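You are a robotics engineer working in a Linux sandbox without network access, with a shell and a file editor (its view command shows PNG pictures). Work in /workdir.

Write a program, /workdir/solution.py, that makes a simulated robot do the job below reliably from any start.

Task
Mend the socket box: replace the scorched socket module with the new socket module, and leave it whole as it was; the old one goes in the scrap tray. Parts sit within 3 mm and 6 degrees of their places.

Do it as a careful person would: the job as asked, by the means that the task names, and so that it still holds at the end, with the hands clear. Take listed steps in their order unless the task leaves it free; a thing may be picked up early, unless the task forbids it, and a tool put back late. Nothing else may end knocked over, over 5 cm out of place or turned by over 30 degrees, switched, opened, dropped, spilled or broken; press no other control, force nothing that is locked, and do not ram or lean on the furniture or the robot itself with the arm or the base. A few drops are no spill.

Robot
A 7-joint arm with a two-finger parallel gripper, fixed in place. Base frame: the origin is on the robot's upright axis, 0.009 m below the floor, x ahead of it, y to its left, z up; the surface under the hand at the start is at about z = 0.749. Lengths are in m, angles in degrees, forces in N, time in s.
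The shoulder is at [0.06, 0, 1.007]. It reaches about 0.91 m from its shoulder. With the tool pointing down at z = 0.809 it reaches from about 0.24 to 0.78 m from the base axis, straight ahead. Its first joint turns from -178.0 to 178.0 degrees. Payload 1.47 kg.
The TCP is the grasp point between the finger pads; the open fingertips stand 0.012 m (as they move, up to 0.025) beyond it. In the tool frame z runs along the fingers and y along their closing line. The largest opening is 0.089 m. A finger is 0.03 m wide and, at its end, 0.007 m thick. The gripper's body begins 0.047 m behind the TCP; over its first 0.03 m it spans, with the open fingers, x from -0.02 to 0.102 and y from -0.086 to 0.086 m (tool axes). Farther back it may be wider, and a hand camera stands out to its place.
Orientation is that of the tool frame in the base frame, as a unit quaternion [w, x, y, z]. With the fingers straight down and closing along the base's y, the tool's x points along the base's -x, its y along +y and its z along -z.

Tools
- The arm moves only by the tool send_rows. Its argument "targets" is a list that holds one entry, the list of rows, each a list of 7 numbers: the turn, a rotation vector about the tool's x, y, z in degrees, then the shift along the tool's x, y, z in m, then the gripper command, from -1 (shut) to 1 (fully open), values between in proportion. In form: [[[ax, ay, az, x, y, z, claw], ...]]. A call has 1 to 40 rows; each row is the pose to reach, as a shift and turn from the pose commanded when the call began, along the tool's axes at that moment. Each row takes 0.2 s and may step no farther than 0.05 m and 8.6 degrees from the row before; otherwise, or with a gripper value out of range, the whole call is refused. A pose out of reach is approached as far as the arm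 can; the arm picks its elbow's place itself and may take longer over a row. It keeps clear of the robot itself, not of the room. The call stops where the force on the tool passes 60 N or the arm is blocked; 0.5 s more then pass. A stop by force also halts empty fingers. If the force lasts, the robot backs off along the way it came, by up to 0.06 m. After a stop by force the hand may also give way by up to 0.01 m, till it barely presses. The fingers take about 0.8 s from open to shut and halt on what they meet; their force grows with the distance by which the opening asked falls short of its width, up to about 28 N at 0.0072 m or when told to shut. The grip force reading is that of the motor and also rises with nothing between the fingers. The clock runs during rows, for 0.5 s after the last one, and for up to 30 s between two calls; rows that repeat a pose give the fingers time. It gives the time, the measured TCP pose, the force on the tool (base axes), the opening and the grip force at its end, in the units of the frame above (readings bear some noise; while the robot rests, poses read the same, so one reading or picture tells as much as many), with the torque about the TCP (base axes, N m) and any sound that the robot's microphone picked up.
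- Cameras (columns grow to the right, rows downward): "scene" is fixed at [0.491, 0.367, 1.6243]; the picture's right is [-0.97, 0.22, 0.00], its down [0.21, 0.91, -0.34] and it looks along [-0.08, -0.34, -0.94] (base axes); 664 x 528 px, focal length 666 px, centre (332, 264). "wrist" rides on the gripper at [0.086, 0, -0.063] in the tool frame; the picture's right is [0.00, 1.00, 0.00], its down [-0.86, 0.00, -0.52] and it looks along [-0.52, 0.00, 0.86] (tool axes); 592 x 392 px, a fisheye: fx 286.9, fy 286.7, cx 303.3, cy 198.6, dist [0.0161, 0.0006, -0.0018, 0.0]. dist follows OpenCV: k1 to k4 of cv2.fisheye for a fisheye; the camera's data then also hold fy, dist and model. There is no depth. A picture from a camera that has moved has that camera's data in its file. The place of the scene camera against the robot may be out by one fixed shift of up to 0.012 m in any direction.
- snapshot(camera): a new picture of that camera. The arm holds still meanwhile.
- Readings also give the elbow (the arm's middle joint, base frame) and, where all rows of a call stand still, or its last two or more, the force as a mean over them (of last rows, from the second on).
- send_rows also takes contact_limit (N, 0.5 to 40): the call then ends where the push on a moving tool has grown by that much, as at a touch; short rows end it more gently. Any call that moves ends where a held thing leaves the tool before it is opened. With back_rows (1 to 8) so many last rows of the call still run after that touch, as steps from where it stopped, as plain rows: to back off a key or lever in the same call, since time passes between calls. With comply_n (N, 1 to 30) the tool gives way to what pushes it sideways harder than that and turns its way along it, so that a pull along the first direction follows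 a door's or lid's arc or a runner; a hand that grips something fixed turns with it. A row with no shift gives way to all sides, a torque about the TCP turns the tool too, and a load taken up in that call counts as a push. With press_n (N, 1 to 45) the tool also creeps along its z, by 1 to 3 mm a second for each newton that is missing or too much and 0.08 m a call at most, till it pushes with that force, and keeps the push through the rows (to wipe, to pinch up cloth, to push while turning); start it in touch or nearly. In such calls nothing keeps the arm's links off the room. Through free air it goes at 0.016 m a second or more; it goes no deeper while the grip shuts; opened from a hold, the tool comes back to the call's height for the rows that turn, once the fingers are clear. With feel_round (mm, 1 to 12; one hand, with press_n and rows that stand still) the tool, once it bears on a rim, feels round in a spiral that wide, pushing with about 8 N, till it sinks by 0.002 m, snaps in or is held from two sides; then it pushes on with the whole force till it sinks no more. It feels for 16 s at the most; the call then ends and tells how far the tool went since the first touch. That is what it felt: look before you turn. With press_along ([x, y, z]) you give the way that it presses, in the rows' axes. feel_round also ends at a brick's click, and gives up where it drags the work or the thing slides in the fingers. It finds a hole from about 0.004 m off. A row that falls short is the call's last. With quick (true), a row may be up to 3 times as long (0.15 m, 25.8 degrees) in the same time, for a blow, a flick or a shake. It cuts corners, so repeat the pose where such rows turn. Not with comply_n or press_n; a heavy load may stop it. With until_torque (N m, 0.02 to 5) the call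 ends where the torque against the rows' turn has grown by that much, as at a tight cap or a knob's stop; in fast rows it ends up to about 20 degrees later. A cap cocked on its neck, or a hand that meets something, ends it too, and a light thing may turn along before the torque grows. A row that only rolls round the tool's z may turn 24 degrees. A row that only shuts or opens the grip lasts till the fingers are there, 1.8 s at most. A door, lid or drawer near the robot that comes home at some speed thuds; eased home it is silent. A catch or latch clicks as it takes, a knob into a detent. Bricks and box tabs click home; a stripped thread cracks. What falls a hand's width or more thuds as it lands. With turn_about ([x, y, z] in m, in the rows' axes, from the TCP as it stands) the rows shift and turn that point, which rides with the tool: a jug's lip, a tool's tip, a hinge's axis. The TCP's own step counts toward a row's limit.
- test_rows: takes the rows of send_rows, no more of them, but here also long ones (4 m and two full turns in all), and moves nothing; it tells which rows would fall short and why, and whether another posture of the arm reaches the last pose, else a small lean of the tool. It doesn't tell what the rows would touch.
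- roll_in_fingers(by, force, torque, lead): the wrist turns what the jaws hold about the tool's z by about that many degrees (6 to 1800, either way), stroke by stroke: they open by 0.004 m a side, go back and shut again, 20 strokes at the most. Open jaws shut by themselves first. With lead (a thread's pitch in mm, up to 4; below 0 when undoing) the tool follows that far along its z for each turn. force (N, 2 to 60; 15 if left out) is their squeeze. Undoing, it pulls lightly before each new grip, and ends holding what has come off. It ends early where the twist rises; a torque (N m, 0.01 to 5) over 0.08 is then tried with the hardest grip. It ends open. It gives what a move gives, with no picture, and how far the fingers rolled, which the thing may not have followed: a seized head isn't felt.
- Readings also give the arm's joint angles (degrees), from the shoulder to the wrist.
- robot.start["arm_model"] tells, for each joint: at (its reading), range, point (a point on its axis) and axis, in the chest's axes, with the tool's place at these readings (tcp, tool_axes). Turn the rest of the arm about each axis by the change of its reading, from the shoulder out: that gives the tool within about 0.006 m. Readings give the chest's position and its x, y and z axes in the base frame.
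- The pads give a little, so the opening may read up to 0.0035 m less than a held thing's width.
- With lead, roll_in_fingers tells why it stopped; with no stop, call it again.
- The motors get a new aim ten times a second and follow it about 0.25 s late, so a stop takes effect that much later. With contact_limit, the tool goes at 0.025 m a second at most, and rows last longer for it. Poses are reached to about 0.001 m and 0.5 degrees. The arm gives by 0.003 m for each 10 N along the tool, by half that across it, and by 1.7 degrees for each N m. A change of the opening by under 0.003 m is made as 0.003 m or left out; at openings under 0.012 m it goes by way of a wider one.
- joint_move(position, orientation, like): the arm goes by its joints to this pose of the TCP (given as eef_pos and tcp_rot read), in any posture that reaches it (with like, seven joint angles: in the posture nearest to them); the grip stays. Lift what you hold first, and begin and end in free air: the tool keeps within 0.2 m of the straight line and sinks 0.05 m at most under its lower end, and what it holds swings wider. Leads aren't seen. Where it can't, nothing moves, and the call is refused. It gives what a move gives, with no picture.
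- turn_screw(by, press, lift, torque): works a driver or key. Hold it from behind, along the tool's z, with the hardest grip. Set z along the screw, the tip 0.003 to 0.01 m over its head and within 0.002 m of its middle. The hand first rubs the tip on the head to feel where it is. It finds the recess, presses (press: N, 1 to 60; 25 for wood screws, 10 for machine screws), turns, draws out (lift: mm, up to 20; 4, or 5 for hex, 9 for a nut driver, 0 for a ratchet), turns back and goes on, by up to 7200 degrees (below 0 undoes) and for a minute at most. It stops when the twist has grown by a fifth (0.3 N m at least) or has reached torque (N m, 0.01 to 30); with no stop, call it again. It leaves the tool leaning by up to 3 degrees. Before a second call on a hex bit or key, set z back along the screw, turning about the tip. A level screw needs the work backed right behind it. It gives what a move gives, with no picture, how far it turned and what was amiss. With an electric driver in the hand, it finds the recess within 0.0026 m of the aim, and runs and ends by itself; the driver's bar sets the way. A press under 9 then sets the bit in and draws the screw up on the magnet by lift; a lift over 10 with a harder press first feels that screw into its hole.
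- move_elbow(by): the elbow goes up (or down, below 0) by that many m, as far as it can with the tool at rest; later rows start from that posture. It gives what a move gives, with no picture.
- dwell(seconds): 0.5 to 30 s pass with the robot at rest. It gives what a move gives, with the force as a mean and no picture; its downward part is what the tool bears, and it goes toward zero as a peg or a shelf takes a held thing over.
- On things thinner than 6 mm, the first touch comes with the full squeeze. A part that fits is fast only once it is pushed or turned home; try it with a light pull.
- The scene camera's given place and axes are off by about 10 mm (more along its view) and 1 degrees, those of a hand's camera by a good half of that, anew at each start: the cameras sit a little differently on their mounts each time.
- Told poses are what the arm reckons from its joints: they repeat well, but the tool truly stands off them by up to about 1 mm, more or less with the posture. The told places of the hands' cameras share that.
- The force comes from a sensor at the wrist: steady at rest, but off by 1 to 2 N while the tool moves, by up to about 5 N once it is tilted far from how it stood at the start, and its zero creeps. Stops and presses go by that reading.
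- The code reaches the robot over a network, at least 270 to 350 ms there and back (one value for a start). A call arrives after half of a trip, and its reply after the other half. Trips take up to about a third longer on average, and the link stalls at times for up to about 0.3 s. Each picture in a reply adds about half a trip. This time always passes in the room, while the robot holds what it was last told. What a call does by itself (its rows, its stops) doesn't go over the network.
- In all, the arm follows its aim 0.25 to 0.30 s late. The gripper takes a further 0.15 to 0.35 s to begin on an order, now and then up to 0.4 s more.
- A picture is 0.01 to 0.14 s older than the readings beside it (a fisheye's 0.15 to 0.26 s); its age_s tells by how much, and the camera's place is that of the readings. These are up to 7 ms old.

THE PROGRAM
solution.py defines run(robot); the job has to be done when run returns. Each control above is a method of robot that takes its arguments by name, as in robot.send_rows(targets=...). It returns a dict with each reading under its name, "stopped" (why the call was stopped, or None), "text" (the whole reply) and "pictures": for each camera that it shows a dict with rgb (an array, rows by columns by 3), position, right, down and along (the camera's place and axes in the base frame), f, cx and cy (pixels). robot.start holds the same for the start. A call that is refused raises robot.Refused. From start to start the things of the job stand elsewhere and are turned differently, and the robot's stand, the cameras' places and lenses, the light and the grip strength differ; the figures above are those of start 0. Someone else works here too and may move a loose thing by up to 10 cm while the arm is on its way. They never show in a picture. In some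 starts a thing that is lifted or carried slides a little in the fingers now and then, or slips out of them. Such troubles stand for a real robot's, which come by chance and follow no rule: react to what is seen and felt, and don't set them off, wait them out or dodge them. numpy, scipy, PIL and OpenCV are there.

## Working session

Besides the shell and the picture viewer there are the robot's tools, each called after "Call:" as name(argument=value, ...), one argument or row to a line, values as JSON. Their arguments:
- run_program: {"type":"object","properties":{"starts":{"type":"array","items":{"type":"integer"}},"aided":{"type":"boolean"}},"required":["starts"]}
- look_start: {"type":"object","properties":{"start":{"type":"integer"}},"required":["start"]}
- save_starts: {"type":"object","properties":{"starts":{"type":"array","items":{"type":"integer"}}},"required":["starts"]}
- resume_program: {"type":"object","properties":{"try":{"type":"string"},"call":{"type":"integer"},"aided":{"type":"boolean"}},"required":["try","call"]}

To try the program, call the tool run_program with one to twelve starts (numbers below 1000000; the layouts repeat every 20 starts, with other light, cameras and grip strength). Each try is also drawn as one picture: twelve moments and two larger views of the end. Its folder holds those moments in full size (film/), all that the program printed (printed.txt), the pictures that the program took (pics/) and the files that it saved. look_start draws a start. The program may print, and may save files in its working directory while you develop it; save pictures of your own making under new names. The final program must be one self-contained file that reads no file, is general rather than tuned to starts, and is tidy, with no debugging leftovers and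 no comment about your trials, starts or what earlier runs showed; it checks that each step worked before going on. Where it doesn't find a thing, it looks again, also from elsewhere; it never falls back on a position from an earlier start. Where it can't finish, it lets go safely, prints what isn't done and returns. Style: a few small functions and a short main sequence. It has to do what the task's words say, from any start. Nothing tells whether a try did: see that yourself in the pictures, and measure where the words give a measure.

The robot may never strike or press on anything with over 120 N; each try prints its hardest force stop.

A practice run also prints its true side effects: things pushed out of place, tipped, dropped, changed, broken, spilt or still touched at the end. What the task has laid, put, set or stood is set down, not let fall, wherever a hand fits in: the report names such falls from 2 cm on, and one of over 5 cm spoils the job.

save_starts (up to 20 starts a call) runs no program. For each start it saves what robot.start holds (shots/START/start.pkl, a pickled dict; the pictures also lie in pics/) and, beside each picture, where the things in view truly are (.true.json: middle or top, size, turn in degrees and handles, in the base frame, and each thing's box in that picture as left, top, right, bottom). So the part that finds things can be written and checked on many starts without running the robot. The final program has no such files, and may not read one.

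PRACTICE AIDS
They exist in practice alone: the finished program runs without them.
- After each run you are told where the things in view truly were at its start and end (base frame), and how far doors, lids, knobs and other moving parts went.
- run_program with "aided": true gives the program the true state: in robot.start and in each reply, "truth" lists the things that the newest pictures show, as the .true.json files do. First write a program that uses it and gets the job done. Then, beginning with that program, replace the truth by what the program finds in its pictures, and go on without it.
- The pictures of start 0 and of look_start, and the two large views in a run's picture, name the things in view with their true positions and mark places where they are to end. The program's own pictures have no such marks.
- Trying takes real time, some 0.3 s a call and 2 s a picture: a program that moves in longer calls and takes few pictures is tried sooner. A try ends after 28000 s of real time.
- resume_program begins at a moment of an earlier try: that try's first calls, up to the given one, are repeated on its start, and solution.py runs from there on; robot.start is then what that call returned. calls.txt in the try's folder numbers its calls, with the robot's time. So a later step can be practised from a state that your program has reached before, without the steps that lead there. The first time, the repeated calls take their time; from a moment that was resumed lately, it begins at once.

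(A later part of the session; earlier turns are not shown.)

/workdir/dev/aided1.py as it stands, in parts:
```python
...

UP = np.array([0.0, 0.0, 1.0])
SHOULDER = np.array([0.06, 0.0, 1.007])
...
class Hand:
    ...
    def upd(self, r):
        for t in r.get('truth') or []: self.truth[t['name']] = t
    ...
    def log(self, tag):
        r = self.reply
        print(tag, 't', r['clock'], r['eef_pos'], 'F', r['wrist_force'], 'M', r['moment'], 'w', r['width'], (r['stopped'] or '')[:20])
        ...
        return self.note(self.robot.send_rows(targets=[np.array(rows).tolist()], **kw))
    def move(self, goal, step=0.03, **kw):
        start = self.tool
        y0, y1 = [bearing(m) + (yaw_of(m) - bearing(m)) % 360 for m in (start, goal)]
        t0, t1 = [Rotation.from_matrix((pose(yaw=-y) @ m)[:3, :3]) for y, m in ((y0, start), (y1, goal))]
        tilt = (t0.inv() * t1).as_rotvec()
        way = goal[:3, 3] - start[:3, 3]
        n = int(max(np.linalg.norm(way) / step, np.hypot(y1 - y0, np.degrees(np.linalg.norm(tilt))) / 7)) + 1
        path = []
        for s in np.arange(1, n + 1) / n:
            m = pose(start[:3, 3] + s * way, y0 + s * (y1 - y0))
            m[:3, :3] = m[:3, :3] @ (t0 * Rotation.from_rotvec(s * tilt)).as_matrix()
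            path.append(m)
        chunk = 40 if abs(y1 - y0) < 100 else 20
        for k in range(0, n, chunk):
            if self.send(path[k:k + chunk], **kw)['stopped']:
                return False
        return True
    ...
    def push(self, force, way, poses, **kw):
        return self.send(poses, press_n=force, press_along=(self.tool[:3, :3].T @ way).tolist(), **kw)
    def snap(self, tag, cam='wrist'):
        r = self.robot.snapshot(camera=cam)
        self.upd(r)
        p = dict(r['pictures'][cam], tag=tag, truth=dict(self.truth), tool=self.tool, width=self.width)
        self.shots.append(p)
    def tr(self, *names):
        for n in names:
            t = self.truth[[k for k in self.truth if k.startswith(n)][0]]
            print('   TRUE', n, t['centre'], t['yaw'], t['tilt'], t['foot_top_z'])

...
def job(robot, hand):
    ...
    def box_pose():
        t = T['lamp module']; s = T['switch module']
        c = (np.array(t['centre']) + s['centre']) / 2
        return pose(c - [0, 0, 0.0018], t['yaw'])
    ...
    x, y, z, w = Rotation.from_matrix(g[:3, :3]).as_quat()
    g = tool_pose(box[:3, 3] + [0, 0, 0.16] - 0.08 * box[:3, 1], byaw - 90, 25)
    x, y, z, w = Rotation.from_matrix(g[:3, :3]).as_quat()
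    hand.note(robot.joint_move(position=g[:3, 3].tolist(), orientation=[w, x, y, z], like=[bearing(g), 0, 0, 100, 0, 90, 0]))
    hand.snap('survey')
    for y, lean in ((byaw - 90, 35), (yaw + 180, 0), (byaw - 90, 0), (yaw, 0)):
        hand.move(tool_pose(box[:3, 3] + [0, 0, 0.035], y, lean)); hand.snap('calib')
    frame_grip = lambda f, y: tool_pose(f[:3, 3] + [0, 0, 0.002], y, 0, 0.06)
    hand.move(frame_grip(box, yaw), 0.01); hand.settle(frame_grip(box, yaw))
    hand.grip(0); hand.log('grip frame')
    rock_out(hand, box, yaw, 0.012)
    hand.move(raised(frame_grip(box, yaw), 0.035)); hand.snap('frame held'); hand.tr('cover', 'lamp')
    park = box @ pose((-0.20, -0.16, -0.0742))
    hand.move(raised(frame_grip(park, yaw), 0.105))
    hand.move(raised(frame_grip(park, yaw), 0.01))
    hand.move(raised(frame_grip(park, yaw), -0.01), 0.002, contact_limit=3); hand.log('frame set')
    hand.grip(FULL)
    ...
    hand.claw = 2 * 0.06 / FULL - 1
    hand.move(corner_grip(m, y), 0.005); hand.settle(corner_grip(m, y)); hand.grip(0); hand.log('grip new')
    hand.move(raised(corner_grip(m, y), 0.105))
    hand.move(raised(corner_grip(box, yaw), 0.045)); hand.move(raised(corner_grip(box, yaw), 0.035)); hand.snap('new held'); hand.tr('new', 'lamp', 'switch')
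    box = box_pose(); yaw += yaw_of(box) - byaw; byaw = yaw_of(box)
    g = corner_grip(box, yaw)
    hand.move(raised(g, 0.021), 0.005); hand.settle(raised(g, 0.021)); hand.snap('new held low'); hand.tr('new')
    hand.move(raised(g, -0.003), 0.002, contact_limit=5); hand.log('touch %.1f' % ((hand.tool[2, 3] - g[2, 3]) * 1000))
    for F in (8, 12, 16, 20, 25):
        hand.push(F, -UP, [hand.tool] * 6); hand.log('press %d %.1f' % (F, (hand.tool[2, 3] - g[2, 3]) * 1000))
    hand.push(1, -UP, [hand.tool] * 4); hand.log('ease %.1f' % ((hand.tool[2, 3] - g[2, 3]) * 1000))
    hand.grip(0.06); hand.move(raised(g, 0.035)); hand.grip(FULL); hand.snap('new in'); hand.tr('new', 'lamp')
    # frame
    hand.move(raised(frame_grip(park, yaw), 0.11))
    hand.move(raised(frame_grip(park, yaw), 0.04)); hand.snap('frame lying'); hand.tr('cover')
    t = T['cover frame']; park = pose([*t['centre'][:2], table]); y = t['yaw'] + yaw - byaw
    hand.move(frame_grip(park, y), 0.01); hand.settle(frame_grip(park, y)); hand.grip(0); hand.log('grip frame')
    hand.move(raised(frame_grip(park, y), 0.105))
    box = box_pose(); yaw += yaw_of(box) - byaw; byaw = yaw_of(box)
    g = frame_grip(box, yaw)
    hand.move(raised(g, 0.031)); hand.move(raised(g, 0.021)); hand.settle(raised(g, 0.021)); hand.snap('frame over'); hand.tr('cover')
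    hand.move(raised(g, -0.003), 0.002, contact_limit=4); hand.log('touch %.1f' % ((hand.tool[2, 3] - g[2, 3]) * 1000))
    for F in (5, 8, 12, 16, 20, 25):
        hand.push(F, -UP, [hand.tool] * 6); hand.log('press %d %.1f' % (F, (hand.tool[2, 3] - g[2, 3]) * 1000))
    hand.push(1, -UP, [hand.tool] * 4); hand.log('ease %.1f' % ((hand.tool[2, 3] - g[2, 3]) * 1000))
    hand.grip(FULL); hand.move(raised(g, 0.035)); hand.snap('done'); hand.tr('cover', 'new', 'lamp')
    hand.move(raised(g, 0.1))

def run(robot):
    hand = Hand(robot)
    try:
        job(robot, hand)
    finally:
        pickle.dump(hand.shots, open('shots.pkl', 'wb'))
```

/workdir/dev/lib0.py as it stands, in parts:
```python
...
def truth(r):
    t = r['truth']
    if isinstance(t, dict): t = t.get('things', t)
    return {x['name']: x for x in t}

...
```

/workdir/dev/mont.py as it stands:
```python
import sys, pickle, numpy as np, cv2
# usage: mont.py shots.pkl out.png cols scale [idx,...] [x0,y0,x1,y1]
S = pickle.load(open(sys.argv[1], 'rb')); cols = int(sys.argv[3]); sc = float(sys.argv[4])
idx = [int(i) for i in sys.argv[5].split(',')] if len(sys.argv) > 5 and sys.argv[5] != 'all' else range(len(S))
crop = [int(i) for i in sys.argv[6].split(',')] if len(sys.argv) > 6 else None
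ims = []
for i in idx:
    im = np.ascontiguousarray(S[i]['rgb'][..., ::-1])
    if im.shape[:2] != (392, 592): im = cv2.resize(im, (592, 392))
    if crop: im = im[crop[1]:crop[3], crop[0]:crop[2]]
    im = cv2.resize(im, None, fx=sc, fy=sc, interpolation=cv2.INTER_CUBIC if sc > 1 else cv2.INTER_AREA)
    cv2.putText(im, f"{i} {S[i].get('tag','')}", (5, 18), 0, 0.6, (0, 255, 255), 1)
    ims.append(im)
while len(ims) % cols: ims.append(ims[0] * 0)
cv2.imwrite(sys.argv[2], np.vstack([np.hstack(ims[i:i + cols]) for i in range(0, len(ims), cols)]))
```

Call:
run_program(
  starts=[0],
  aided=true,
)

```text
start 0: the program ran to its end; ended at 213 s after 118 calls; force stops 0; side effects: none; picture: runs/012_start0/film.png
truly, at the start (base frame, m): switch module middle [0.568, 0.113, 0.825], turned -84.0 degrees; new socket module middle [0.455, -0.028, 0.762], turned 104.0 degrees; lamp module middle [0.573, 0.061, 0.825], turned -84.0 degrees; cover frame middle [0.571, 0.087, 0.831], turned -84.0 degrees; scorched socket module middle [0.571, 0.087, 0.825], turned -84.0 degrees; mod scrap top [0.55, 0.299, 0.753], turned -84.0 degrees; socket block middle [0.571, 0.087, 0.786], turned -84.0 degrees; rubber damper middle [0.55, -0.163, 0.754], turned 96.0 degrees; scrap tray middle [0.55, 0.299, 0.762], turned -84.0 degrees
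truly, at the end (base frame, m): switch module middle [0.568, 0.114, 0.825], turned -84.0 degrees; new socket module middle [0.404, 0.051, 0.764], turned 95.0 degrees; lamp module middle [0.573, 0.061, 0.825], turned -84.0 degrees; cover frame middle [0.571, 0.088, 0.835], turned -84.0 degrees; scorched socket module middle [0.548, 0.299, 0.768], turned -84.0 degrees; mod scrap top [0.551, 0.3, 0.753], turned -84.0 degrees; socket block middle [0.571, 0.088, 0.786], turned -84.0 degrees; scrap tray middle [0.551, 0.3, 0.762], turned -84.0 degrees; rubber damper middle [0.609, -0.157, 0.754], turned 96.0 degrees; rubber damper middle [0.55, -0.163, 0.754], turned 96.0 degrees; rubber damper middle [0.614, -0.207, 0.754], turned 96.0 degrees; rubber damper middle [0.555, -0.213, 0.754], turned 96.0 degrees; square fan middle [0.609, -0.311, 0.762], turned -81.0 degrees
.5 [0.4011, 0.0539, 0.8261] F [-0.1, -0.3, 0.0] M [0.06, 0.0, 0.0] w 0.0 
  !! 139.6 {'out of reach, approached as far as the arm can': 'row 1 (row 1: joint 6, 7 at its end (1 is at the shoulder); short by 0.012 m and 6.0 degrees)'} 0.0
   TRUE new [0.404, 0.051, 0.764] 95.0 0 [0.749, 0.78]
   TRUE lamp [0.573, 0.061, 0.825] -84.0 0 [0.81, 0.84]
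   TRUE switch [0.568, 0.114, 0.825] -84.0 0 [0.81, 0.84]
settle 0 [ 0.07 -0.17  0.23]
   TRUE new [0.404, 0.051, 0.764] 95.0 0 [0.749, 0.78]
touch 4.2 t 152.5 [0.5709, 0.0832, 0.8569] F [0.1, -0.9, 0.2] M [0.04, 0.08, 0.0] w 0.0 stopped in row 12: t
press 8 4.2 t 154.6 [0.5712, 0.0834, 0.8569] F [-1.9, -2.5, 8.6] M [0.17, 0.14, 0.05] w 0.0 
press 12 4.1 t 156.6 [0.5712, 0.0833, 0.8568] F [-3.5, -2.7, 12.5] M [0.26, 0.16, 0.05] w 0.0 
press 16 3.9 t 158.7 [0.5712, 0.0832, 0.8566] F [-4.2, -3.1, 15.7] M [0.33, 0.18, 0.11] w 0.0 
press 20 3.8 t 161.0 [0.5713, 0.0831, 0.8565] F [-4.9, -3.2, 19.8] M [0.37, 0.22, 0.13] w 0.0 
press 25 3.7 t 163.1 [0.5713, 0.0831, 0.8564] F [-6.2, -3.4, 24.9] M [0.45, 0.25, 0.13] w 0.0 
ease 4.2 t 164.8 [0.5715, 0.0836, 0.8569] F [0.2, -1.7, 0.9] M [0.02, 0.08, 0.02] w 0.0 
   TRUE new [0.404, 0.051, 0.764] 95.0 0 [0.749, 0.78]
   TRUE lamp [0.573, 0.061, 0.825] -84.0 0 [0.81, 0.84]
   TRUE cover [0.391, 0.27, 0.757] -84.0 0 [0.749, 0.764]
settle 3 [-0.12  0.66 -0.44]
grip frame t 184.0 [0.3908, 0.2694, 0.7722] F [0.2, -0.5, 0.2] M [0.06, 0.02, -0.01] w 0.0601 
settle 1 [0.2  0.16 0.56]
   TRUE cover [0.571, 0.088, 0.851] -84.0 0 [0.844, 0.859]
touch 5.6 t 193.8 [0.5709, 0.0876, 0.8516] F [0.2, -0.6, 1.0] M [0.07, 0.02, -0.01] w 0.0601 stopped in row 10: t
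press 5 5.5 t 195.9 [0.5709, 0.0877, 0.8515] F [-0.4, -0.5, 4.6] M [0.21, 0.11, 0.01] w 0.0601 
press 8 5.4 t 198.0 [0.5709, 0.0877, 0.8514] F [-0.8, -0.4, 7.8] M [0.25, 0.19, 0.0] w 0.0601 
press 12 5.3 t 200.1 [0.571, 0.0877, 0.8513] F [-1.4, -0.3, 13.3] M [0.24, 0.34, 0.01] w 0.0601 
press 16 5.3 t 202.1 [0.5711, 0.0877, 0.8513] F [-1.9, -0.3, 15.2] M [0.22, 0.36, 0.0] w 0.0601 
press 20 5.2 t 204.2 [0.5712, 0.0877, 0.8512] F [-2.2, -0.3, 18.8] M [0.22, 0.45, -0.02] w 0.0601 
press 25 4.2 t 206.3 [0.5715, 0.0878, 0.8502] F [-3.4, -0.1, 24.6] M [0.18, 0.57, -0.04] w 0.0601 
ease 4.5 t 207.9 [0.5714, 0.0877, 0.8505] F [0.0, -0.5, 0.8] M [0.08, 0.02, -0.01] w 0.0601 
   TRUE cover [0.571, 0.088, 0.835] -84.0 3 [0.825, 0.844]
   TRUE new [0.404, 0.051, 0.764] 95.0 0 [0.749, 0.78]
   TRUE lamp [0.573, 0.061, 0.825] -84.0 0 [0.81, 0.841]
```

```bash
cd /workdir; head -42 runs/012_start0/printed.txt | cut -c1-200; python3 dev/mont.py runs/012_start0/shots.pkl v/a.png 3 1 0,10,13,14,19,20
```

```text
yaw -84.0 -84.0
settle 3 [-0.06  0.7   0.06]
grip frame t 27.1 [0.5707, 0.0864, 0.8462] F [-0.1, -0.2, 0.1] M [0.04, -0.01, -0.02] w 0.0601 
  !! 30.0 {'heard': 'pop'} 0.0601
rock 30.8 t 30.0 [0.5709, 0.0867, 0.877] F [-0.1, -0.3, -0.2] M [0.05, -0.01, -0.01] w 0.0601 
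   TRUE cover [0.571, 0.087, 0.866] -85.0 0 [0.859, 0.874]
   TRUE lamp [0.573, 0.061, 0.825] -84.0 0 [0.81, 0.84]
frame set t 39.2 [0.3911, 0.2698, 0.7721] F [-0.3, -0.1, 0.5] M [0.08, -0.05, -0.01] w 0.0601 stopped in row 8: th
settle 0 [ 0.21 -0.29 -0.21]
grip old t 52.2 [0.5709, 0.0835, 0.8536] F [-0.6, -0.5, 2.3] M [0.06, 0.07, 0.0] w 0.048 
rock 1.9 t 55.1 [0.5709, 0.0843, 0.8555] F [1.1, 2.0, -6.2] M [-0.06, 0.0, 0.0] w 0.048 
rock 2.5 t 58.0 [0.5706, 0.0842, 0.8561] F [-1.5, -1.6, -9.3] M [-0.01, 0.08, -0.02] w 0.048 
rock 8.2 t 60.8 [0.5705, 0.0842, 0.8618] F [1.6, 0.7, -5.5] M [0.06, 0.02, 0.02] w 0.048 
  !! 63.7 {'heard': 'pop'} 0.048
rock 35.6 t 63.7 [0.5707, 0.0838, 0.8892] F [-0.1, -0.3, -0.3] M [0.01, 0.03, -0.02] w 0.048 
   TRUE scorched [0.571, 0.087, 0.869] -84.0 1 [0.853, 0.884]
   TRUE lamp [0.573, 0.061, 0.825] -84.0 0 [0.81, 0.84]
old set t 72.3 [0.5485, 0.2956, 0.7969] F [-0.1, -0.6, 0.1] M [0.03, 0.05, -0.01] w 0.048 stopped in row 8: th
   TRUE scorched [0.548, 0.299, 0.768] -84.0 0 [0.753, 0.784]
grip new t 90.6 [0.4555, -0.0283, 0.7761] F [-0.5, -0.4, 3.3] M [0.08, -0.09, -0.01] w 0.048 
new set t 97.8 [0.4042, 0.0492, 0.7763] F [-0.5, -0.1, 0.5] M [0.03, -0.04, -0.01] w 0.048 stopped in row 7: th
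   TRUE new [0.404, 0.05, 0.762] 95.0 90 [0.749, 0.775]
grip tip t 113.1 [0.4067, 0.0333, 0.7784] F [0.1, -0.6, -0.1] M [0.0, 0.11, 0.0] w 0.048 
new stood t 120.2 [0.4028, 0.0668, 0.7816] F [-0.5, -0.3, 1.1] M [0.08, -0.06, 0.01] w 0.048 stopped in row 9: th
  !! 129.9 {'out of reach, approached as far as the arm can': 'row 3 (row 3: joint 6, 7 at its end (1 is at the shoulder); short by 0.0 m and 3.0 degrees)'} 0.0888
   TRUE new [0.404, 0.051, 0.764] 95.0 0 [0.749, 0.78]
  !! 132.0 {'out of reach, approached as far as the arm can': 'row 1 (row 1: joint 6, 7 at its end (1 is at the shoulder); short by 0.005 m and 5.0 degrees)'} 0.0601
  !! 133.1 {'out of reach, approached as far as the arm can': 'row 1 (row 1: joint 6, 7 at its end (1 is at the shoulder); short by 0.006 m and 6.0 degrees)'} 0.0601
  !! 134.2 {'out of reach, approached as far as the arm can': 'row 1 (row 1: joint 6, 7 at its end (1 is at the shoulder); short by 0.006 m and 6.0 degrees)'} 0.0601
  !! 135.3 {'out of reach, approached as far as the arm can': 'row 1 (row 1: joint 6, 7 at its end (1 is at the shoulder); short by 0.006 m and 6.0 degrees)'} 0.0601
  !! 136.4 {'out of reach, approached as far as the arm can': 'row 1 (row 1: joint 6, 7 at its end (1 is at the shoulder); short by 0.006 m and 6.0 degrees)'} 0.0601
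settle 3 [ -1.81  -5.75 -31.53]
grip new t 138.5 [0.4011, 0.0539, 0.8261] F [-0.1, -0.3, 0.0] M [0.06, 0.0, 0.0] w 0.0 
  !! 139.6 {'out of reach, approached as far as the arm can': 'row 1 (row 1: joint 6, 7 at its end (1 is at the shoulder); short by 0.012 m and 6.0 degrees)'} 0.0
   TRUE new [0.404, 0.051, 0.764] 95.0 0 [0.749, 0.78]
   TRUE lamp [0.573, 0.061, 0.825] -84.0 0 [0.81, 0.84]
   TRUE switch [0.568, 0.114, 0.825] -84.0 0 [0.81, 0.84]
settle 0 [ 0.07 -0.17  0.23]
   TRUE new [0.404, 0.051, 0.764] 95.0 0 [0.749, 0.78]
touch 4.2 t 152.5 [0.5709, 0.0832, 0.8569] F [0.1, -0.9, 0.2] M [0.04, 0.08, 0.0] w 0.0 stopped in row 12: t
press 8 4.2 t 154.6 [0.5712, 0.0834, 0.8569] F [-1.9, -2.5, 8.6] M [0.17, 0.14, 0.05] w 0.0 
press 12 4.1 t 156.6 [0.5712, 0.0833, 0.8568] F [-3.5, -2.7, 12.5] M [0.26, 0.16, 0.05] w 0.0 
```

View /workdir/v/a.png

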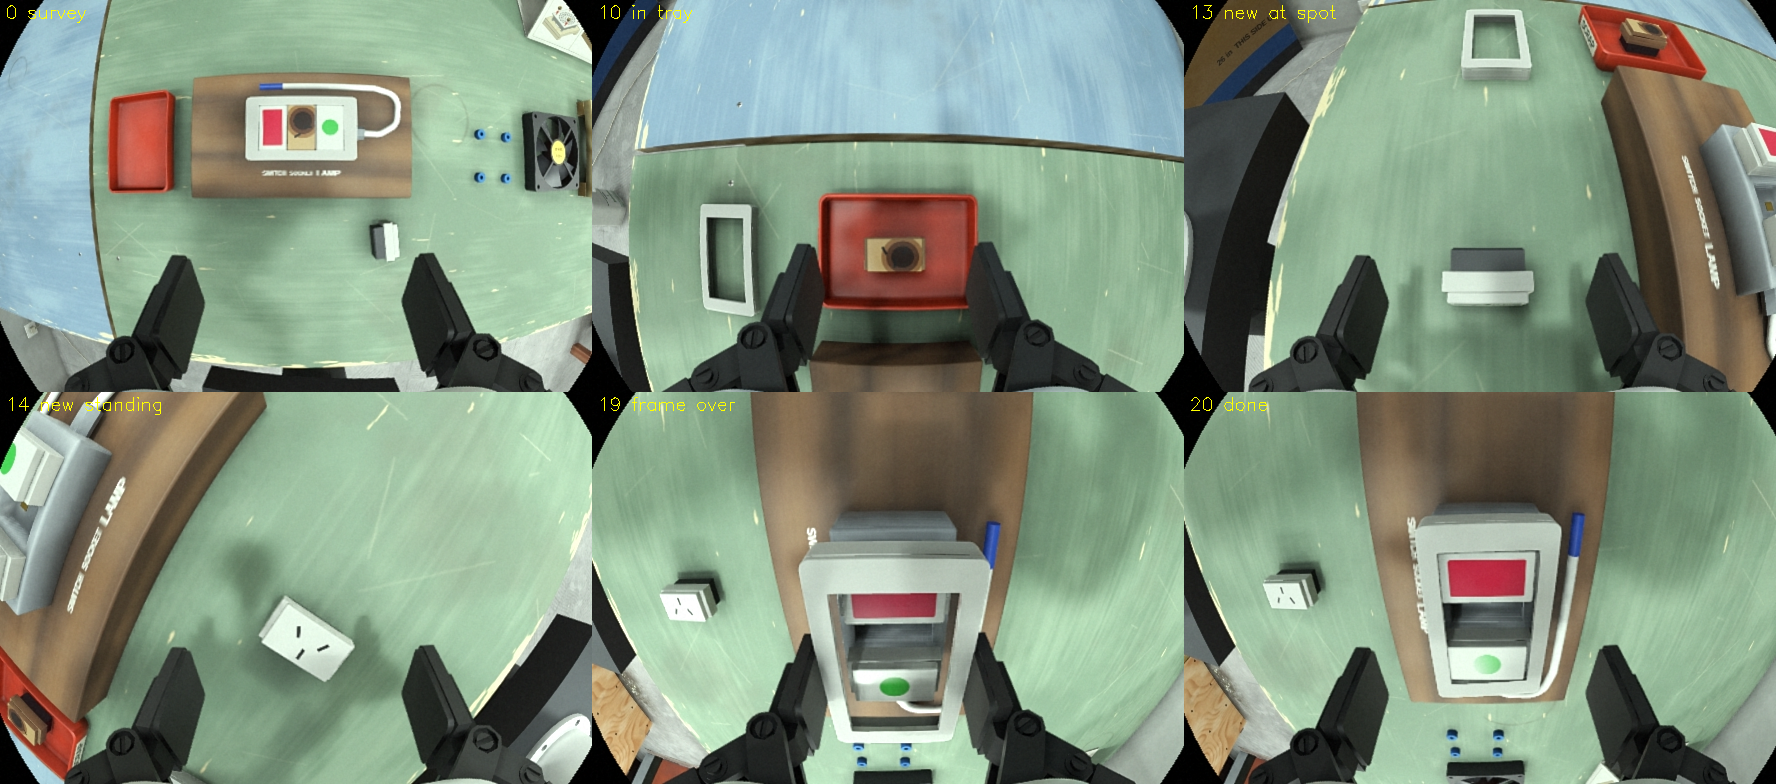

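```bash
cd /workdir; cat > dev/vis0.py <<'EOF'
import pickle, itertools
import numpy as np, cv2
from scipy.spatial.transform import Rotation
from scipy.optimize import least_squares
inv = np.linalg.inv
def pose(at=(0, 0, 0), yaw=0.0, pitch=0.0, roll=0.0):
    m = np.eye(4)
    m[:3, :3] = Rotation.from_euler("ZYX", [yaw, pitch, roll], degrees=True).as_matrix()
    m[:3, 3] = at
    return m
def twist(v):
    m = np.eye(4); m[:3, :3] = Rotation.from_rotvec(v[3:], degrees=True).as_matrix(); m[:3, 3] = np.array(v[:3]) / 1000
    return m
def apply(m, p): return p @ m[:3, :3].T + m[:3, 3]
def yaw_of(m): return np.degrees(np.arctan2(-m[0, 1], m[1, 1]))
def tip_reach(w): return np.sqrt(0.055 ** 2 - (w / 2 - 0.00893) ** 2) - 0.03004
WHITE, DARK, GREY, WOOD, RED, LAMP, TAN, BENCH, BLACK = np.array([(220,222,220),(55,57,62),(145,152,160),(125,88,60),(205,40,55),(55,175,70),(175,140,85),(115,150,115),(40,40,40)], float)

class View:
    def __init__(self, p):
        self.p = p
        self.rgb = cv2.GaussianBlur(p['rgb'].astype(np.float32), (0, 0), 0.6)
        self.told = pose(p['position']); self.told[:3, :3] = np.column_stack([p['right'], p['down'], p['along']])
        self.f = np.array([p['f'], p.get('fy', p['f'])]); self.c = np.array([p['cx'], p['cy']])
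        self.ang = np.linspace(0, 1.45, 1500)
        self.rad = self.ang * np.polyval([*p['dist'][::-1], 1], self.ang ** 2) if 'dist' in p else np.tan(self.ang)
        self.tool = p.get('tool')
        if self.tool is None and 'tcp' in p:
            self.tool = pose(p['tcp']); self.tool[:3, :3] = p['R']
        self.width = p.get('width')
    def project(self, q):
        r = np.hypot(q[..., 0], q[..., 1]) + 1e-12
        return q[..., :2] * (np.interp(np.arctan2(r, q[..., 2]), self.ang, self.rad) / r)[..., None] * self.f + self.c
    def rays(self, px):
        q = (px - self.c) / self.f
        r = np.hypot(q[..., 0], q[..., 1]) + 1e-12
        a = np.interp(r, self.rad, self.ang)
        return np.concatenate([q * (np.sin(a) / r)[..., None], np.cos(a)[..., None]], -1)

def solid(colour, x, y, z, round=False):
    return (np.array([x, y, z], float).T / 1000, colour, round)

def cast(things, eye, rays):
    depth = np.full(len(rays), np.inf); col = np.tile(BENCH, (len(rays), 1))
    for solids, at in things:
        m = inv(at) @ eye
        o, d = m[:3, 3], rays @ m[:3, :3].T + 1e-12
        for b, colour, rnd in solids:
            t0, t1 = (b[0] - o) / d, (b[1] - o) / d
            near = np.minimum(t0, t1); t = near.max(1)
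            hit = (t < np.maximum(t0, t1).min(1)) & (t < depth) & (t > 0)
            if rnd:
                hit &= np.linalg.norm((o + t[:, None] * d - b.mean(0))[:, :2], axis=1) < (b[1, 0] - b[0, 0]) / 2
            depth[hit] = t[hit]
            col[hit] = colour * (0.65 + 0.35 * np.abs(at[2, near[hit].argmax(1)]))[:, None]
    return depth, col

def outline(solids, spacing=0.002):
    ids, U, T = [], [], []
    for i, (b, _, rnd) in enumerate(solids):
        size = b[1] - b[0]
        if rnd:
            for a in np.linspace(0, 2 * np.pi, 24, endpoint=False):
                ids.append(i); U.append([.5 + .5 * np.cos(a), .5 + .5 * np.sin(a), 1]); T.append([-np.sin(a), np.cos(a), 0])
            continue
        for ax in range(3):
            n = min(int(size[ax] / spacing), 30)
            for corner in itertools.product((0, 1), repeat=2):
                if size[2] < 0.001 and ax < 2 and corner[1] == 0: continue
                for s in np.linspace(0.1, 0.9, n) if n > 1 else ():
                    ids.append(i); U.append(np.insert(np.array(corner, float), ax, s)); T.append(np.eye(3)[ax])
    return np.array(ids), np.array(U), np.array(T)

def points(solids, ids, U):
    B = np.array([s[0] for s in solids])[ids]
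    return B[:, 0] + U * (B[:, 1] - B[:, 0])

def measure(view, eye, things, k, P, T, reach):
    m = inv(eye) @ things[k][1]
    q = apply(m, P); px = view.project(q)
    t = view.project(apply(m, P + 1e-4 * T)) - px; t /= np.linalg.norm(t, axis=1)[:, None] + 1e-12
    n = t[:, ::-1] * [1, -1]
    (d0, c0), (d1, c1) = [cast(things, eye, view.rays(px + s * n)) for s in (-0.7, 0.7)]
    d, _ = cast(things, eye, q / np.linalg.norm(q, axis=1)[:, None])
    con = c1 - c0; mag = np.linalg.norm(con, axis=1)
    h, w = view.rgb.shape[:2]
    ok = (mag > 40) & (d > np.linalg.norm(q, axis=1) - 0.0003) & (px > 8).all(1) & (px < [w - 8, h - 8]).all(1) & (np.linalg.norm(px - view.c, axis=1) < 280)
    idx = np.flatnonzero(ok)
    if not len(idx): return idx, px[idx], n[idx], mag[idx]
    px, n, t, con = px[idx], n[idx], t[idx], con[idx] / mag[idx, None]
    s = np.arange(-reach - 1, reach + 1.01, 0.5)
    prof = 0
    for side in (-1, 0, 1):
        g = (px[:, None] + s[:, None] * n[:, None] + side * t[:, None]).astype(np.float32)
        prof = prof + cv2.remap(view.rgb, g, None, cv2.INTER_CUBIC) / 3
    prof = np.einsum('nsc,nc->ns', prof, con)
    g = prof[:, 2:] - prof[:, :-2]; s = s[1:-1]
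    peak = (g[:, 1:-1] >= g[:, :-2]) & (g[:, 1:-1] > g[:, 2:])
    sc = g[:, 1:-1] * peak * np.exp(-0.5 * (s[1:-1] / reach) ** 2)
    j = sc.argmax(1) + 1; r = np.arange(len(j))
    a, b, c = g[r, j - 1], g[r, j], g[r, j + 1]
    off = s[j] + 0.25 * (a - c) / np.minimum(a - 2 * b + c, -1e-6)
    good = sc.max(1) > 7
    return idx[good], (px + off[:, None] * n)[good], n[good], b[good]
EOF
cat > dev/dims.py <<'EOF'
import sys; sys.path.insert(0, 'dev')
from vis0 import *
D = dict(mx=12.7, sy=24, fy=21, fx=12.7, sz=10.5, fz=17, px=10.5, py=20, pz=13.5, pitch=26.4, rx=8.7, ry=17, lr=7.5, rz=0.3,
         Fx=52, Fy=30, Fz=15, Wx=39.7, Wy=21.6, Wz=11.5, bx=47, by=25.5, bz=34, Bx=125, By=70, gx=15, gin=0, gt=7, gz=0)
def module(D, x0=0, col=WHITE):
    return [solid(DARK, (x0 - D['px'], x0 + D['px']), (-D['py'], D['py']), (-D['pz'], 0)), solid(col, (x0 - D['mx'], x0 + D['mx']), (-D['sy'], D['sy']), (0, D['sz'])), solid(col, (x0 - D['fx'], x0 + D['fx']), (-D['fy'], D['fy']), (D['sz'], D['fz']))]
def frame(D):
    X, Y, Z, x, y, z = [D[k] for k in 'Fx Fy Fz Wx Wy Wz'.split()]
    out = []
    for (x, y, z0, z1) in ((x, y, z, Z), (X - 2.5, Y - 2.5, 0, z)):
        out += [solid(WHITE, (-X, X), (y, Y), (z0, z1)), solid(WHITE, (-X, X), (-Y, -y), (z0, z1)), solid(WHITE, (x, X), (-y, y), (z0, z1)), solid(WHITE, (-X, -x), (-y, y), (z0, z1))]
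    return out
def base(D):
    p = D['pitch']; z = (D['fz'], D['fz'] + abs(D['rz']))
    return [solid(WOOD, (-D['Bx'], D['Bx']), (-D['By'], D['By']), (-74, -D['bz'])), solid(GREY, (-D['bx'], D['bx']), (-D['by'], D['by']), (-D['bz'], 0))] + module(D, p)[1:] + module(D, -p)[1:] + [
        solid(RED, (-p - D['rx'], -p + D['rx']), (-D['ry'], D['ry']), z), solid(LAMP, (p - D['lr'], p + D['lr']), (-D['lr'], D['lr']), z, True)]
def fingers(D, w):
    z = tip_reach(w) * 1000 + D['gz']; y = w * 500 + D['gin']
    return [solid(BLACK, (-D['gx'], D['gx']), sorted((s * y, s * (y + D['gt']))), (z - 38, z)) for s in (-1, 1)]
def knuckles(w):
    z = tip_reach(w) * 1000; y = w * 500
    return [solid(BLACK, (-17, 17), sorted((s * (y + a), s * (y + b))), (z - 90, z - c)) for s in (-1, 1) for a, b, c in ((4, 14, 15), (0, 40, 33))]
MODELS = dict(closed=lambda D: base(D) + module(D, 0, TAN)[1:] + frame(D), open=lambda D: base(D) + module(D, 0, TAN)[1:], empty=base, module=module, frame=frame)
L = lambda n: pickle.load(open(f'runs/{n}/shots.pkl', 'rb'))
A, B, C, E = L('003_start0'), L('004_start0'), L('010_start0'), L('012_start0')
box = pose((0.571, 0.087, 0.823), -84)
groups = [('closed', box, A[:5] + B[:2] + E[1:5]), ('open', box, B[5:9] + [E[7]]), ('empty', pose((0.571, 0.088, 0.823), -84.5), C[2:6]),
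          ('module', pose((0.455, -0.028, 0.762), 104, -90) @ pose((0, 0, -0.0018)), A[5:9] + [C[6], E[12]]), ('frame', pose((0.413, 0.151, 0.749), -84), [B[4]]), ('frame', pose((0.391, 0.27, 0.749), -84), [E[6], E[18]]),
          ('module', pose((0.404, 0.051, 0.7625), 95), [E[14]]), ('module', pose((0.404, 0.05, 0.762), 95, -90) @ pose((0, 0, -0.0018)), [E[13]])]
groups = [(n, m, [View(p) for p in ps]) for n, m, ps in groups]
fviews = [View(p) for p in C[8:12]] + [View(A[5]), View(E[13])]
keys = list(D); x = np.zeros(6 + 6 * len(groups) + len(keys))
def unpack(x):
    return twist(x[:6]), [g[1] @ twist(x[6 + 6 * i:12 + 6 * i]) for i, g in enumerate(groups)], {k: D[k] + v for k, v in zip(keys, x[-len(keys):])}
for it, reach in enumerate((14, 12, 10, 8, 6, 5, 4, 4, 3, 3, 2, 2)):
    mount, poses, d = unpack(x); obs = []
    for gi, (n, _, views) in enumerate(groups):
        S = MODELS[n](d); ids, U, T = outline(S); P = points(S, ids, U)
        for v in views:
            things = [(S, poses[gi]), (fingers(d, v.width) + knuckles(v.width), v.tool)]
            i, px, nn, st = measure(v, v.told @ mount, things, 0, P, T, reach)
            obs.append((gi, v, ids[i], U[i], px, nn, np.minimum(st / 30, 1)))
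    for v in fviews:
        S = fingers(d, v.width); ids, U, T = outline(S, 0.001)
        i, px, nn, st = measure(v, v.told @ mount, [(S, v.tool), (knuckles(v.width), v.tool)], 0, points(S, ids, U), T, reach)
        obs.append((-1, v, ids[i], U[i], px, nn, np.minimum(st / 30, 1)))
    def res(x, split=False):
        mount, poses, d = unpack(x); S = {n: f(d) for n, f in MODELS.items()}; out = []
        for gi, v, ids, U, px, nn, w in obs:
            s, at = (S[groups[gi][0]], poses[gi]) if gi >= 0 else (fingers(d, v.width), v.tool)
            out.append(((v.project(apply(inv(v.told @ mount) @ at, points(s, ids, U))) - px) * nn).sum(1) * (1 if split else w))
        if split: return out
        return np.concatenate(out + [x[:-len(keys)] * 0.02, np.tile(x[-len(keys):], 200 if it < 4 else 1) * (3 if it < 4 else 0.1), np.repeat([d['sy'] - 24, d['Fy'] - 30], 100) * 3])
    x = least_squares(res, x, loss='cauchy', f_scale=reach / 6, max_nfev=8).x
    print(it, np.round(x[:6], 2), np.median(np.abs(res(x))))
mount, poses, d = unpack(x)
print({k: round(float(v), 2) for k, v in d.items()})
for g, m in zip(groups, poses): print(g[0], np.round(m[:3, 3], 4), round(yaw_of(m), 2), np.round(m[2, :3], 3))
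ims = []
for (gi, v, ids, U, px, nn, w), r in zip(obs, res(x, True)):
    im = cv2.resize(v.p['rgb'][..., ::-1], None, fx=2, fy=2, interpolation=cv2.INTER_CUBIC)
    for p, n, e in zip(px, nn, r):
        q = (p + e * n) * 2 + 0.5
        cv2.circle(im, (int(q[0] * 16), int(q[1] * 16)), 16, (255, 0, 0) if abs(e) < 0.6 else (0, 0, 255), -1, cv2.LINE_AA, 4)
    ims.append(im[200:720, 300:900]); print(gi, v.p['tag'], len(r), round(np.median(np.abs(r)), 2), end=' | ')
sel = [1, 2, 11, 15, 18, 19, 22, 26, 31]
cv2.imwrite('v/a.png', np.vstack([np.hstack([ims[i] for i in sel[k:k + 3]]) for k in (0, 3, 6)]))
EOF
time python3 dev/dims.py
```

```text
0 [-0.67  1.96 -3.72  0.48  0.39  0.47] 0.5257381398172882
1 [-0.72  1.94 -3.8   0.47  0.4   0.41] 0.47406756892875485
2 [-0.62  1.63 -4.09  0.37  0.36  0.43] 0.3576131983217771
3 [-0.59  1.57 -4.21  0.35  0.35  0.44] 0.3230146939284882
4 [-0.58  1.35 -4.65  0.23  0.34  0.41] 0.33059951125393183
5 [-0.58  1.38 -4.7   0.23  0.34  0.4 ] 0.31779118962346287
6 [-0.59  1.38 -4.72  0.23  0.34  0.39] 0.31084917638482545
7 [-0.59  1.29 -4.66  0.21  0.34  0.4 ] 0.29886254639419524
8 [-0.58  1.28 -4.67  0.21  0.34  0.39] 0.27869890957378035
9 [-0.58  1.29 -4.67  0.21  0.34  0.39] 0.2793461108011898
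10 [-0.56  1.28 -4.68  0.21  0.33  0.38] 0.2600685456575494
11 [-0.56  1.3  -4.67  0.22  0.33  0.38] 0.25554995988316037
{'mx': 12.89, 'sy': 24.01, 'fy': 21.06, 'fx': 12.61, 'sz': 10.56, 'fz': 16.75, 'px': 11.23, 'py': 19.89, 'pz': 12.89, 'pitch': 26.55, 'rx': 9.15, 'ry': 16.81, 'lr': 7.52, 'rz': 0.24, 'Fx': 51.99, 'Fy': 30.0, 'Fz': 14.72, 'Wx': 39.9, 'Wy': 21.52, 'Wz': 14.73, 'bx': 49.46, 'by': 26.57, 'bz': 29.69, 'Bx': 124.39, 'By': 69.62, 'gx': 14.64, 'gin': 0.14, 'gt': 7.76, 'gz': -0.88}
closed [0.5707 0.0875 0.8236] -84.35 [-0.002  0.001  1.   ]
open [0.5707 0.0875 0.8234] -84.32 [-0.     0.002  1.   ]
empty [0.5709 0.0884 0.8232] -84.39 [-0.    -0.001  1.   ]
module [ 0.4544 -0.0264  0.7616] 103.71 [ 1.    -0.002  0.004]
frame [0.4133 0.1512 0.7492] -83.84 [0.002 0.008 1.   ]
frame [0.3905 0.2704 0.7489] -84.29 [ 0.001 -0.01   1.   ]
module [0.4031 0.0508 0.7727] 95.86 [0.262 0.045 0.964]
module [0.4045 0.0523 0.7632] 94.96 [ 0.994 -0.094 -0.051]
0 box10 719 0.2 | 0 box4 648 0.25 | 0 boxtop 489 0.36 | 0 boxside 560 0.39 | 0 boxend 586 0.3 | 0 above 631 0.41 | 0 down 551 0.27 | 0 calib 458 0.32 | 0 calib 606 0.24 | 0 calib 646 0.44 | 0 calib 622 0.6 | 1 open box 507 0.29 | 1 open top 508 0.32 | 1 open side 511 0.25 | 1 round old 410 0.25 | 1 open box 456 0.65 | 2 open box 417 0.18 | 2 open top 435 0.23 | 2 open side 481 0.21 | 2 open side 475 0.31 | 3 mod14 124 0.54 | 3 mod104 147 0.49 | 3 mod-76 114 0.4 | 3 mod-30 152 0.31 | 3 face 119 0.41 | 3 new lying 145 0.37 | 4 parked 353 0.08 | 5 frame parked 393 0.19 | 5 frame lying 355 0.12 | 6 new standing 78 0.1 | 7 new at spot 154 0.12 | -1 w0.089 136 0.23 | -1 w0.060 132 0.34 | -1 w0.048 140 0.33 | -1 w0.025 124 1.08 | -1 mod14 129 0.6 | -1 new at spot 142 0.36 | 
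real	0m30.646s
user	0m46.083s
sys	0m0.553s
```

View /workdir/v/a.png

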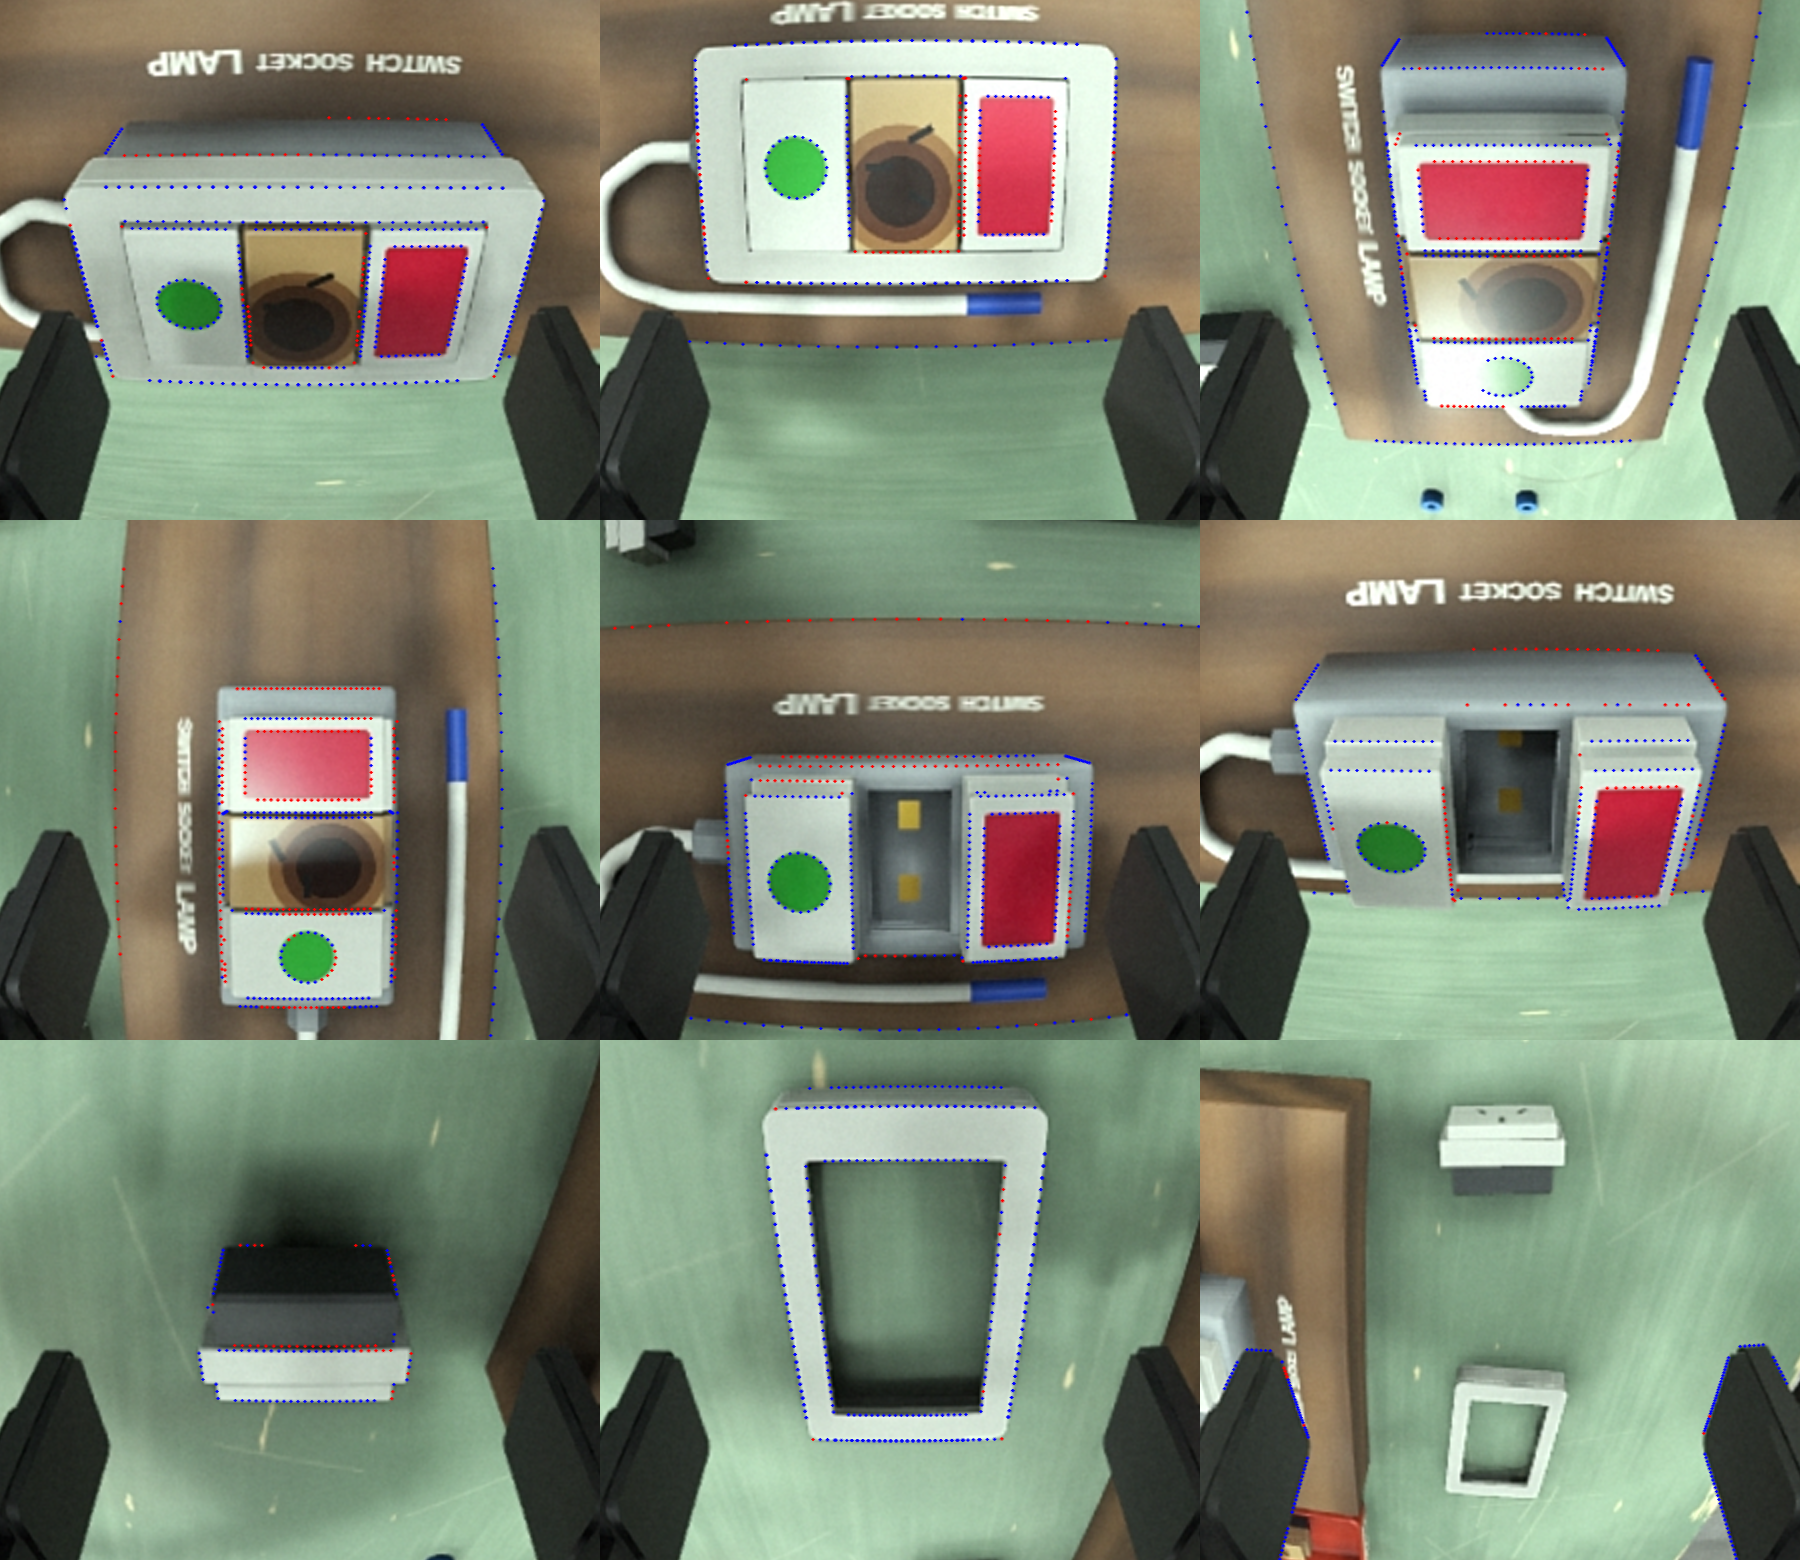

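```bash
cd /workdir; python3 - <<'EOF'
s=open('dev/aided1.py').read()
s=s.replace("""    def move(self, goal, step=0.03, **kw):
        start = self.tool
""","""    def move(self, goal, step=0.03, **kw):
        if abs((yaw_of(goal) - yaw_of(self.tool) + 180) % 360 - 180) > 100 and min(-goal[2, 2], -self.tool[2, 2]) < 0.95:
            z = max(goal[2, 3], self.tool[2, 3]) + 0.01
            for m in (self.tool, goal):
                if not self.move1(pose([*m[:2, 3], z], yaw_of(m), 180)): return False
        return self.move1(goal, step, **kw)
    def move1(self, goal, step=0.03, **kw):
        start = self.tool
""")
s=s.replace("""    for F in (8, 12, 16, 20, 25):
        hand.push(F, -UP, [hand.tool] * 6)""","""    if hand.tool[2, 3] - g[2, 3] > 0.0115:
        hand.push(10, -UP, [hand.tool] * 6, feel_round=3); hand.log('feel %.1f' % ((hand.tool[2, 3] - g[2, 3]) * 1000))
    for F in (8, 12, 16, 20, 25, 30):
        hand.push(F, -UP, [hand.tool] * 6)""")
s=s.replace("""    for F in (5, 8, 12, 16, 20, 25):
""","""    if hand.tool[2, 3] - g[2, 3] > 0.004:
        hand.push(8, -UP, [hand.tool] * 6, feel_round=3); hand.log('feel %.1f' % ((hand.tool[2, 3] - g[2, 3]) * 1000))
    for F in (8, 14, 20):
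""")
s=s.replace("""    hand.move(frame_grip(box, yaw), 0.01);""","""    hand.tr('lamp'); box = box_pose()
    hand.move(frame_grip(box, yaw), 0.01);""")
s=s.replace("""        self.upd(r)
        p = dict""","""        old = dict(self.truth)
        self.upd(r)
        for n in ('new socket module', 'socket block', 'scrap tray', 'cover frame', 'scorched socket module'):
            if n in old and np.linalg.norm(np.subtract(old[n]['centre'], self.truth[n]['centre'])) > 0.004: print('MOVED', tag, n, old[n]['centre'], old[n]['yaw'], self.truth[n]['centre'], self.truth[n]['yaw'], self.truth[n]['tilt'])
        p = dict""")
s=s.replace("""        pickle.dump(hand.shots, open('shots.pkl', 'wb'))""","""        pickle.dump(hand.shots, open('shots.pkl', 'wb')); open('log.txt', 'w').write(LOG.getvalue())""")
s=s.replace("UP = np.array","import io, functools\nLOG = io.StringIO()\nprint = functools.partial(print, file=LOG)\nUP = np.array",1)
open('dev/aided1.py','w').write(s)
EOF
cp dev/aided1.py solution.py
```

```text
(no output)
```

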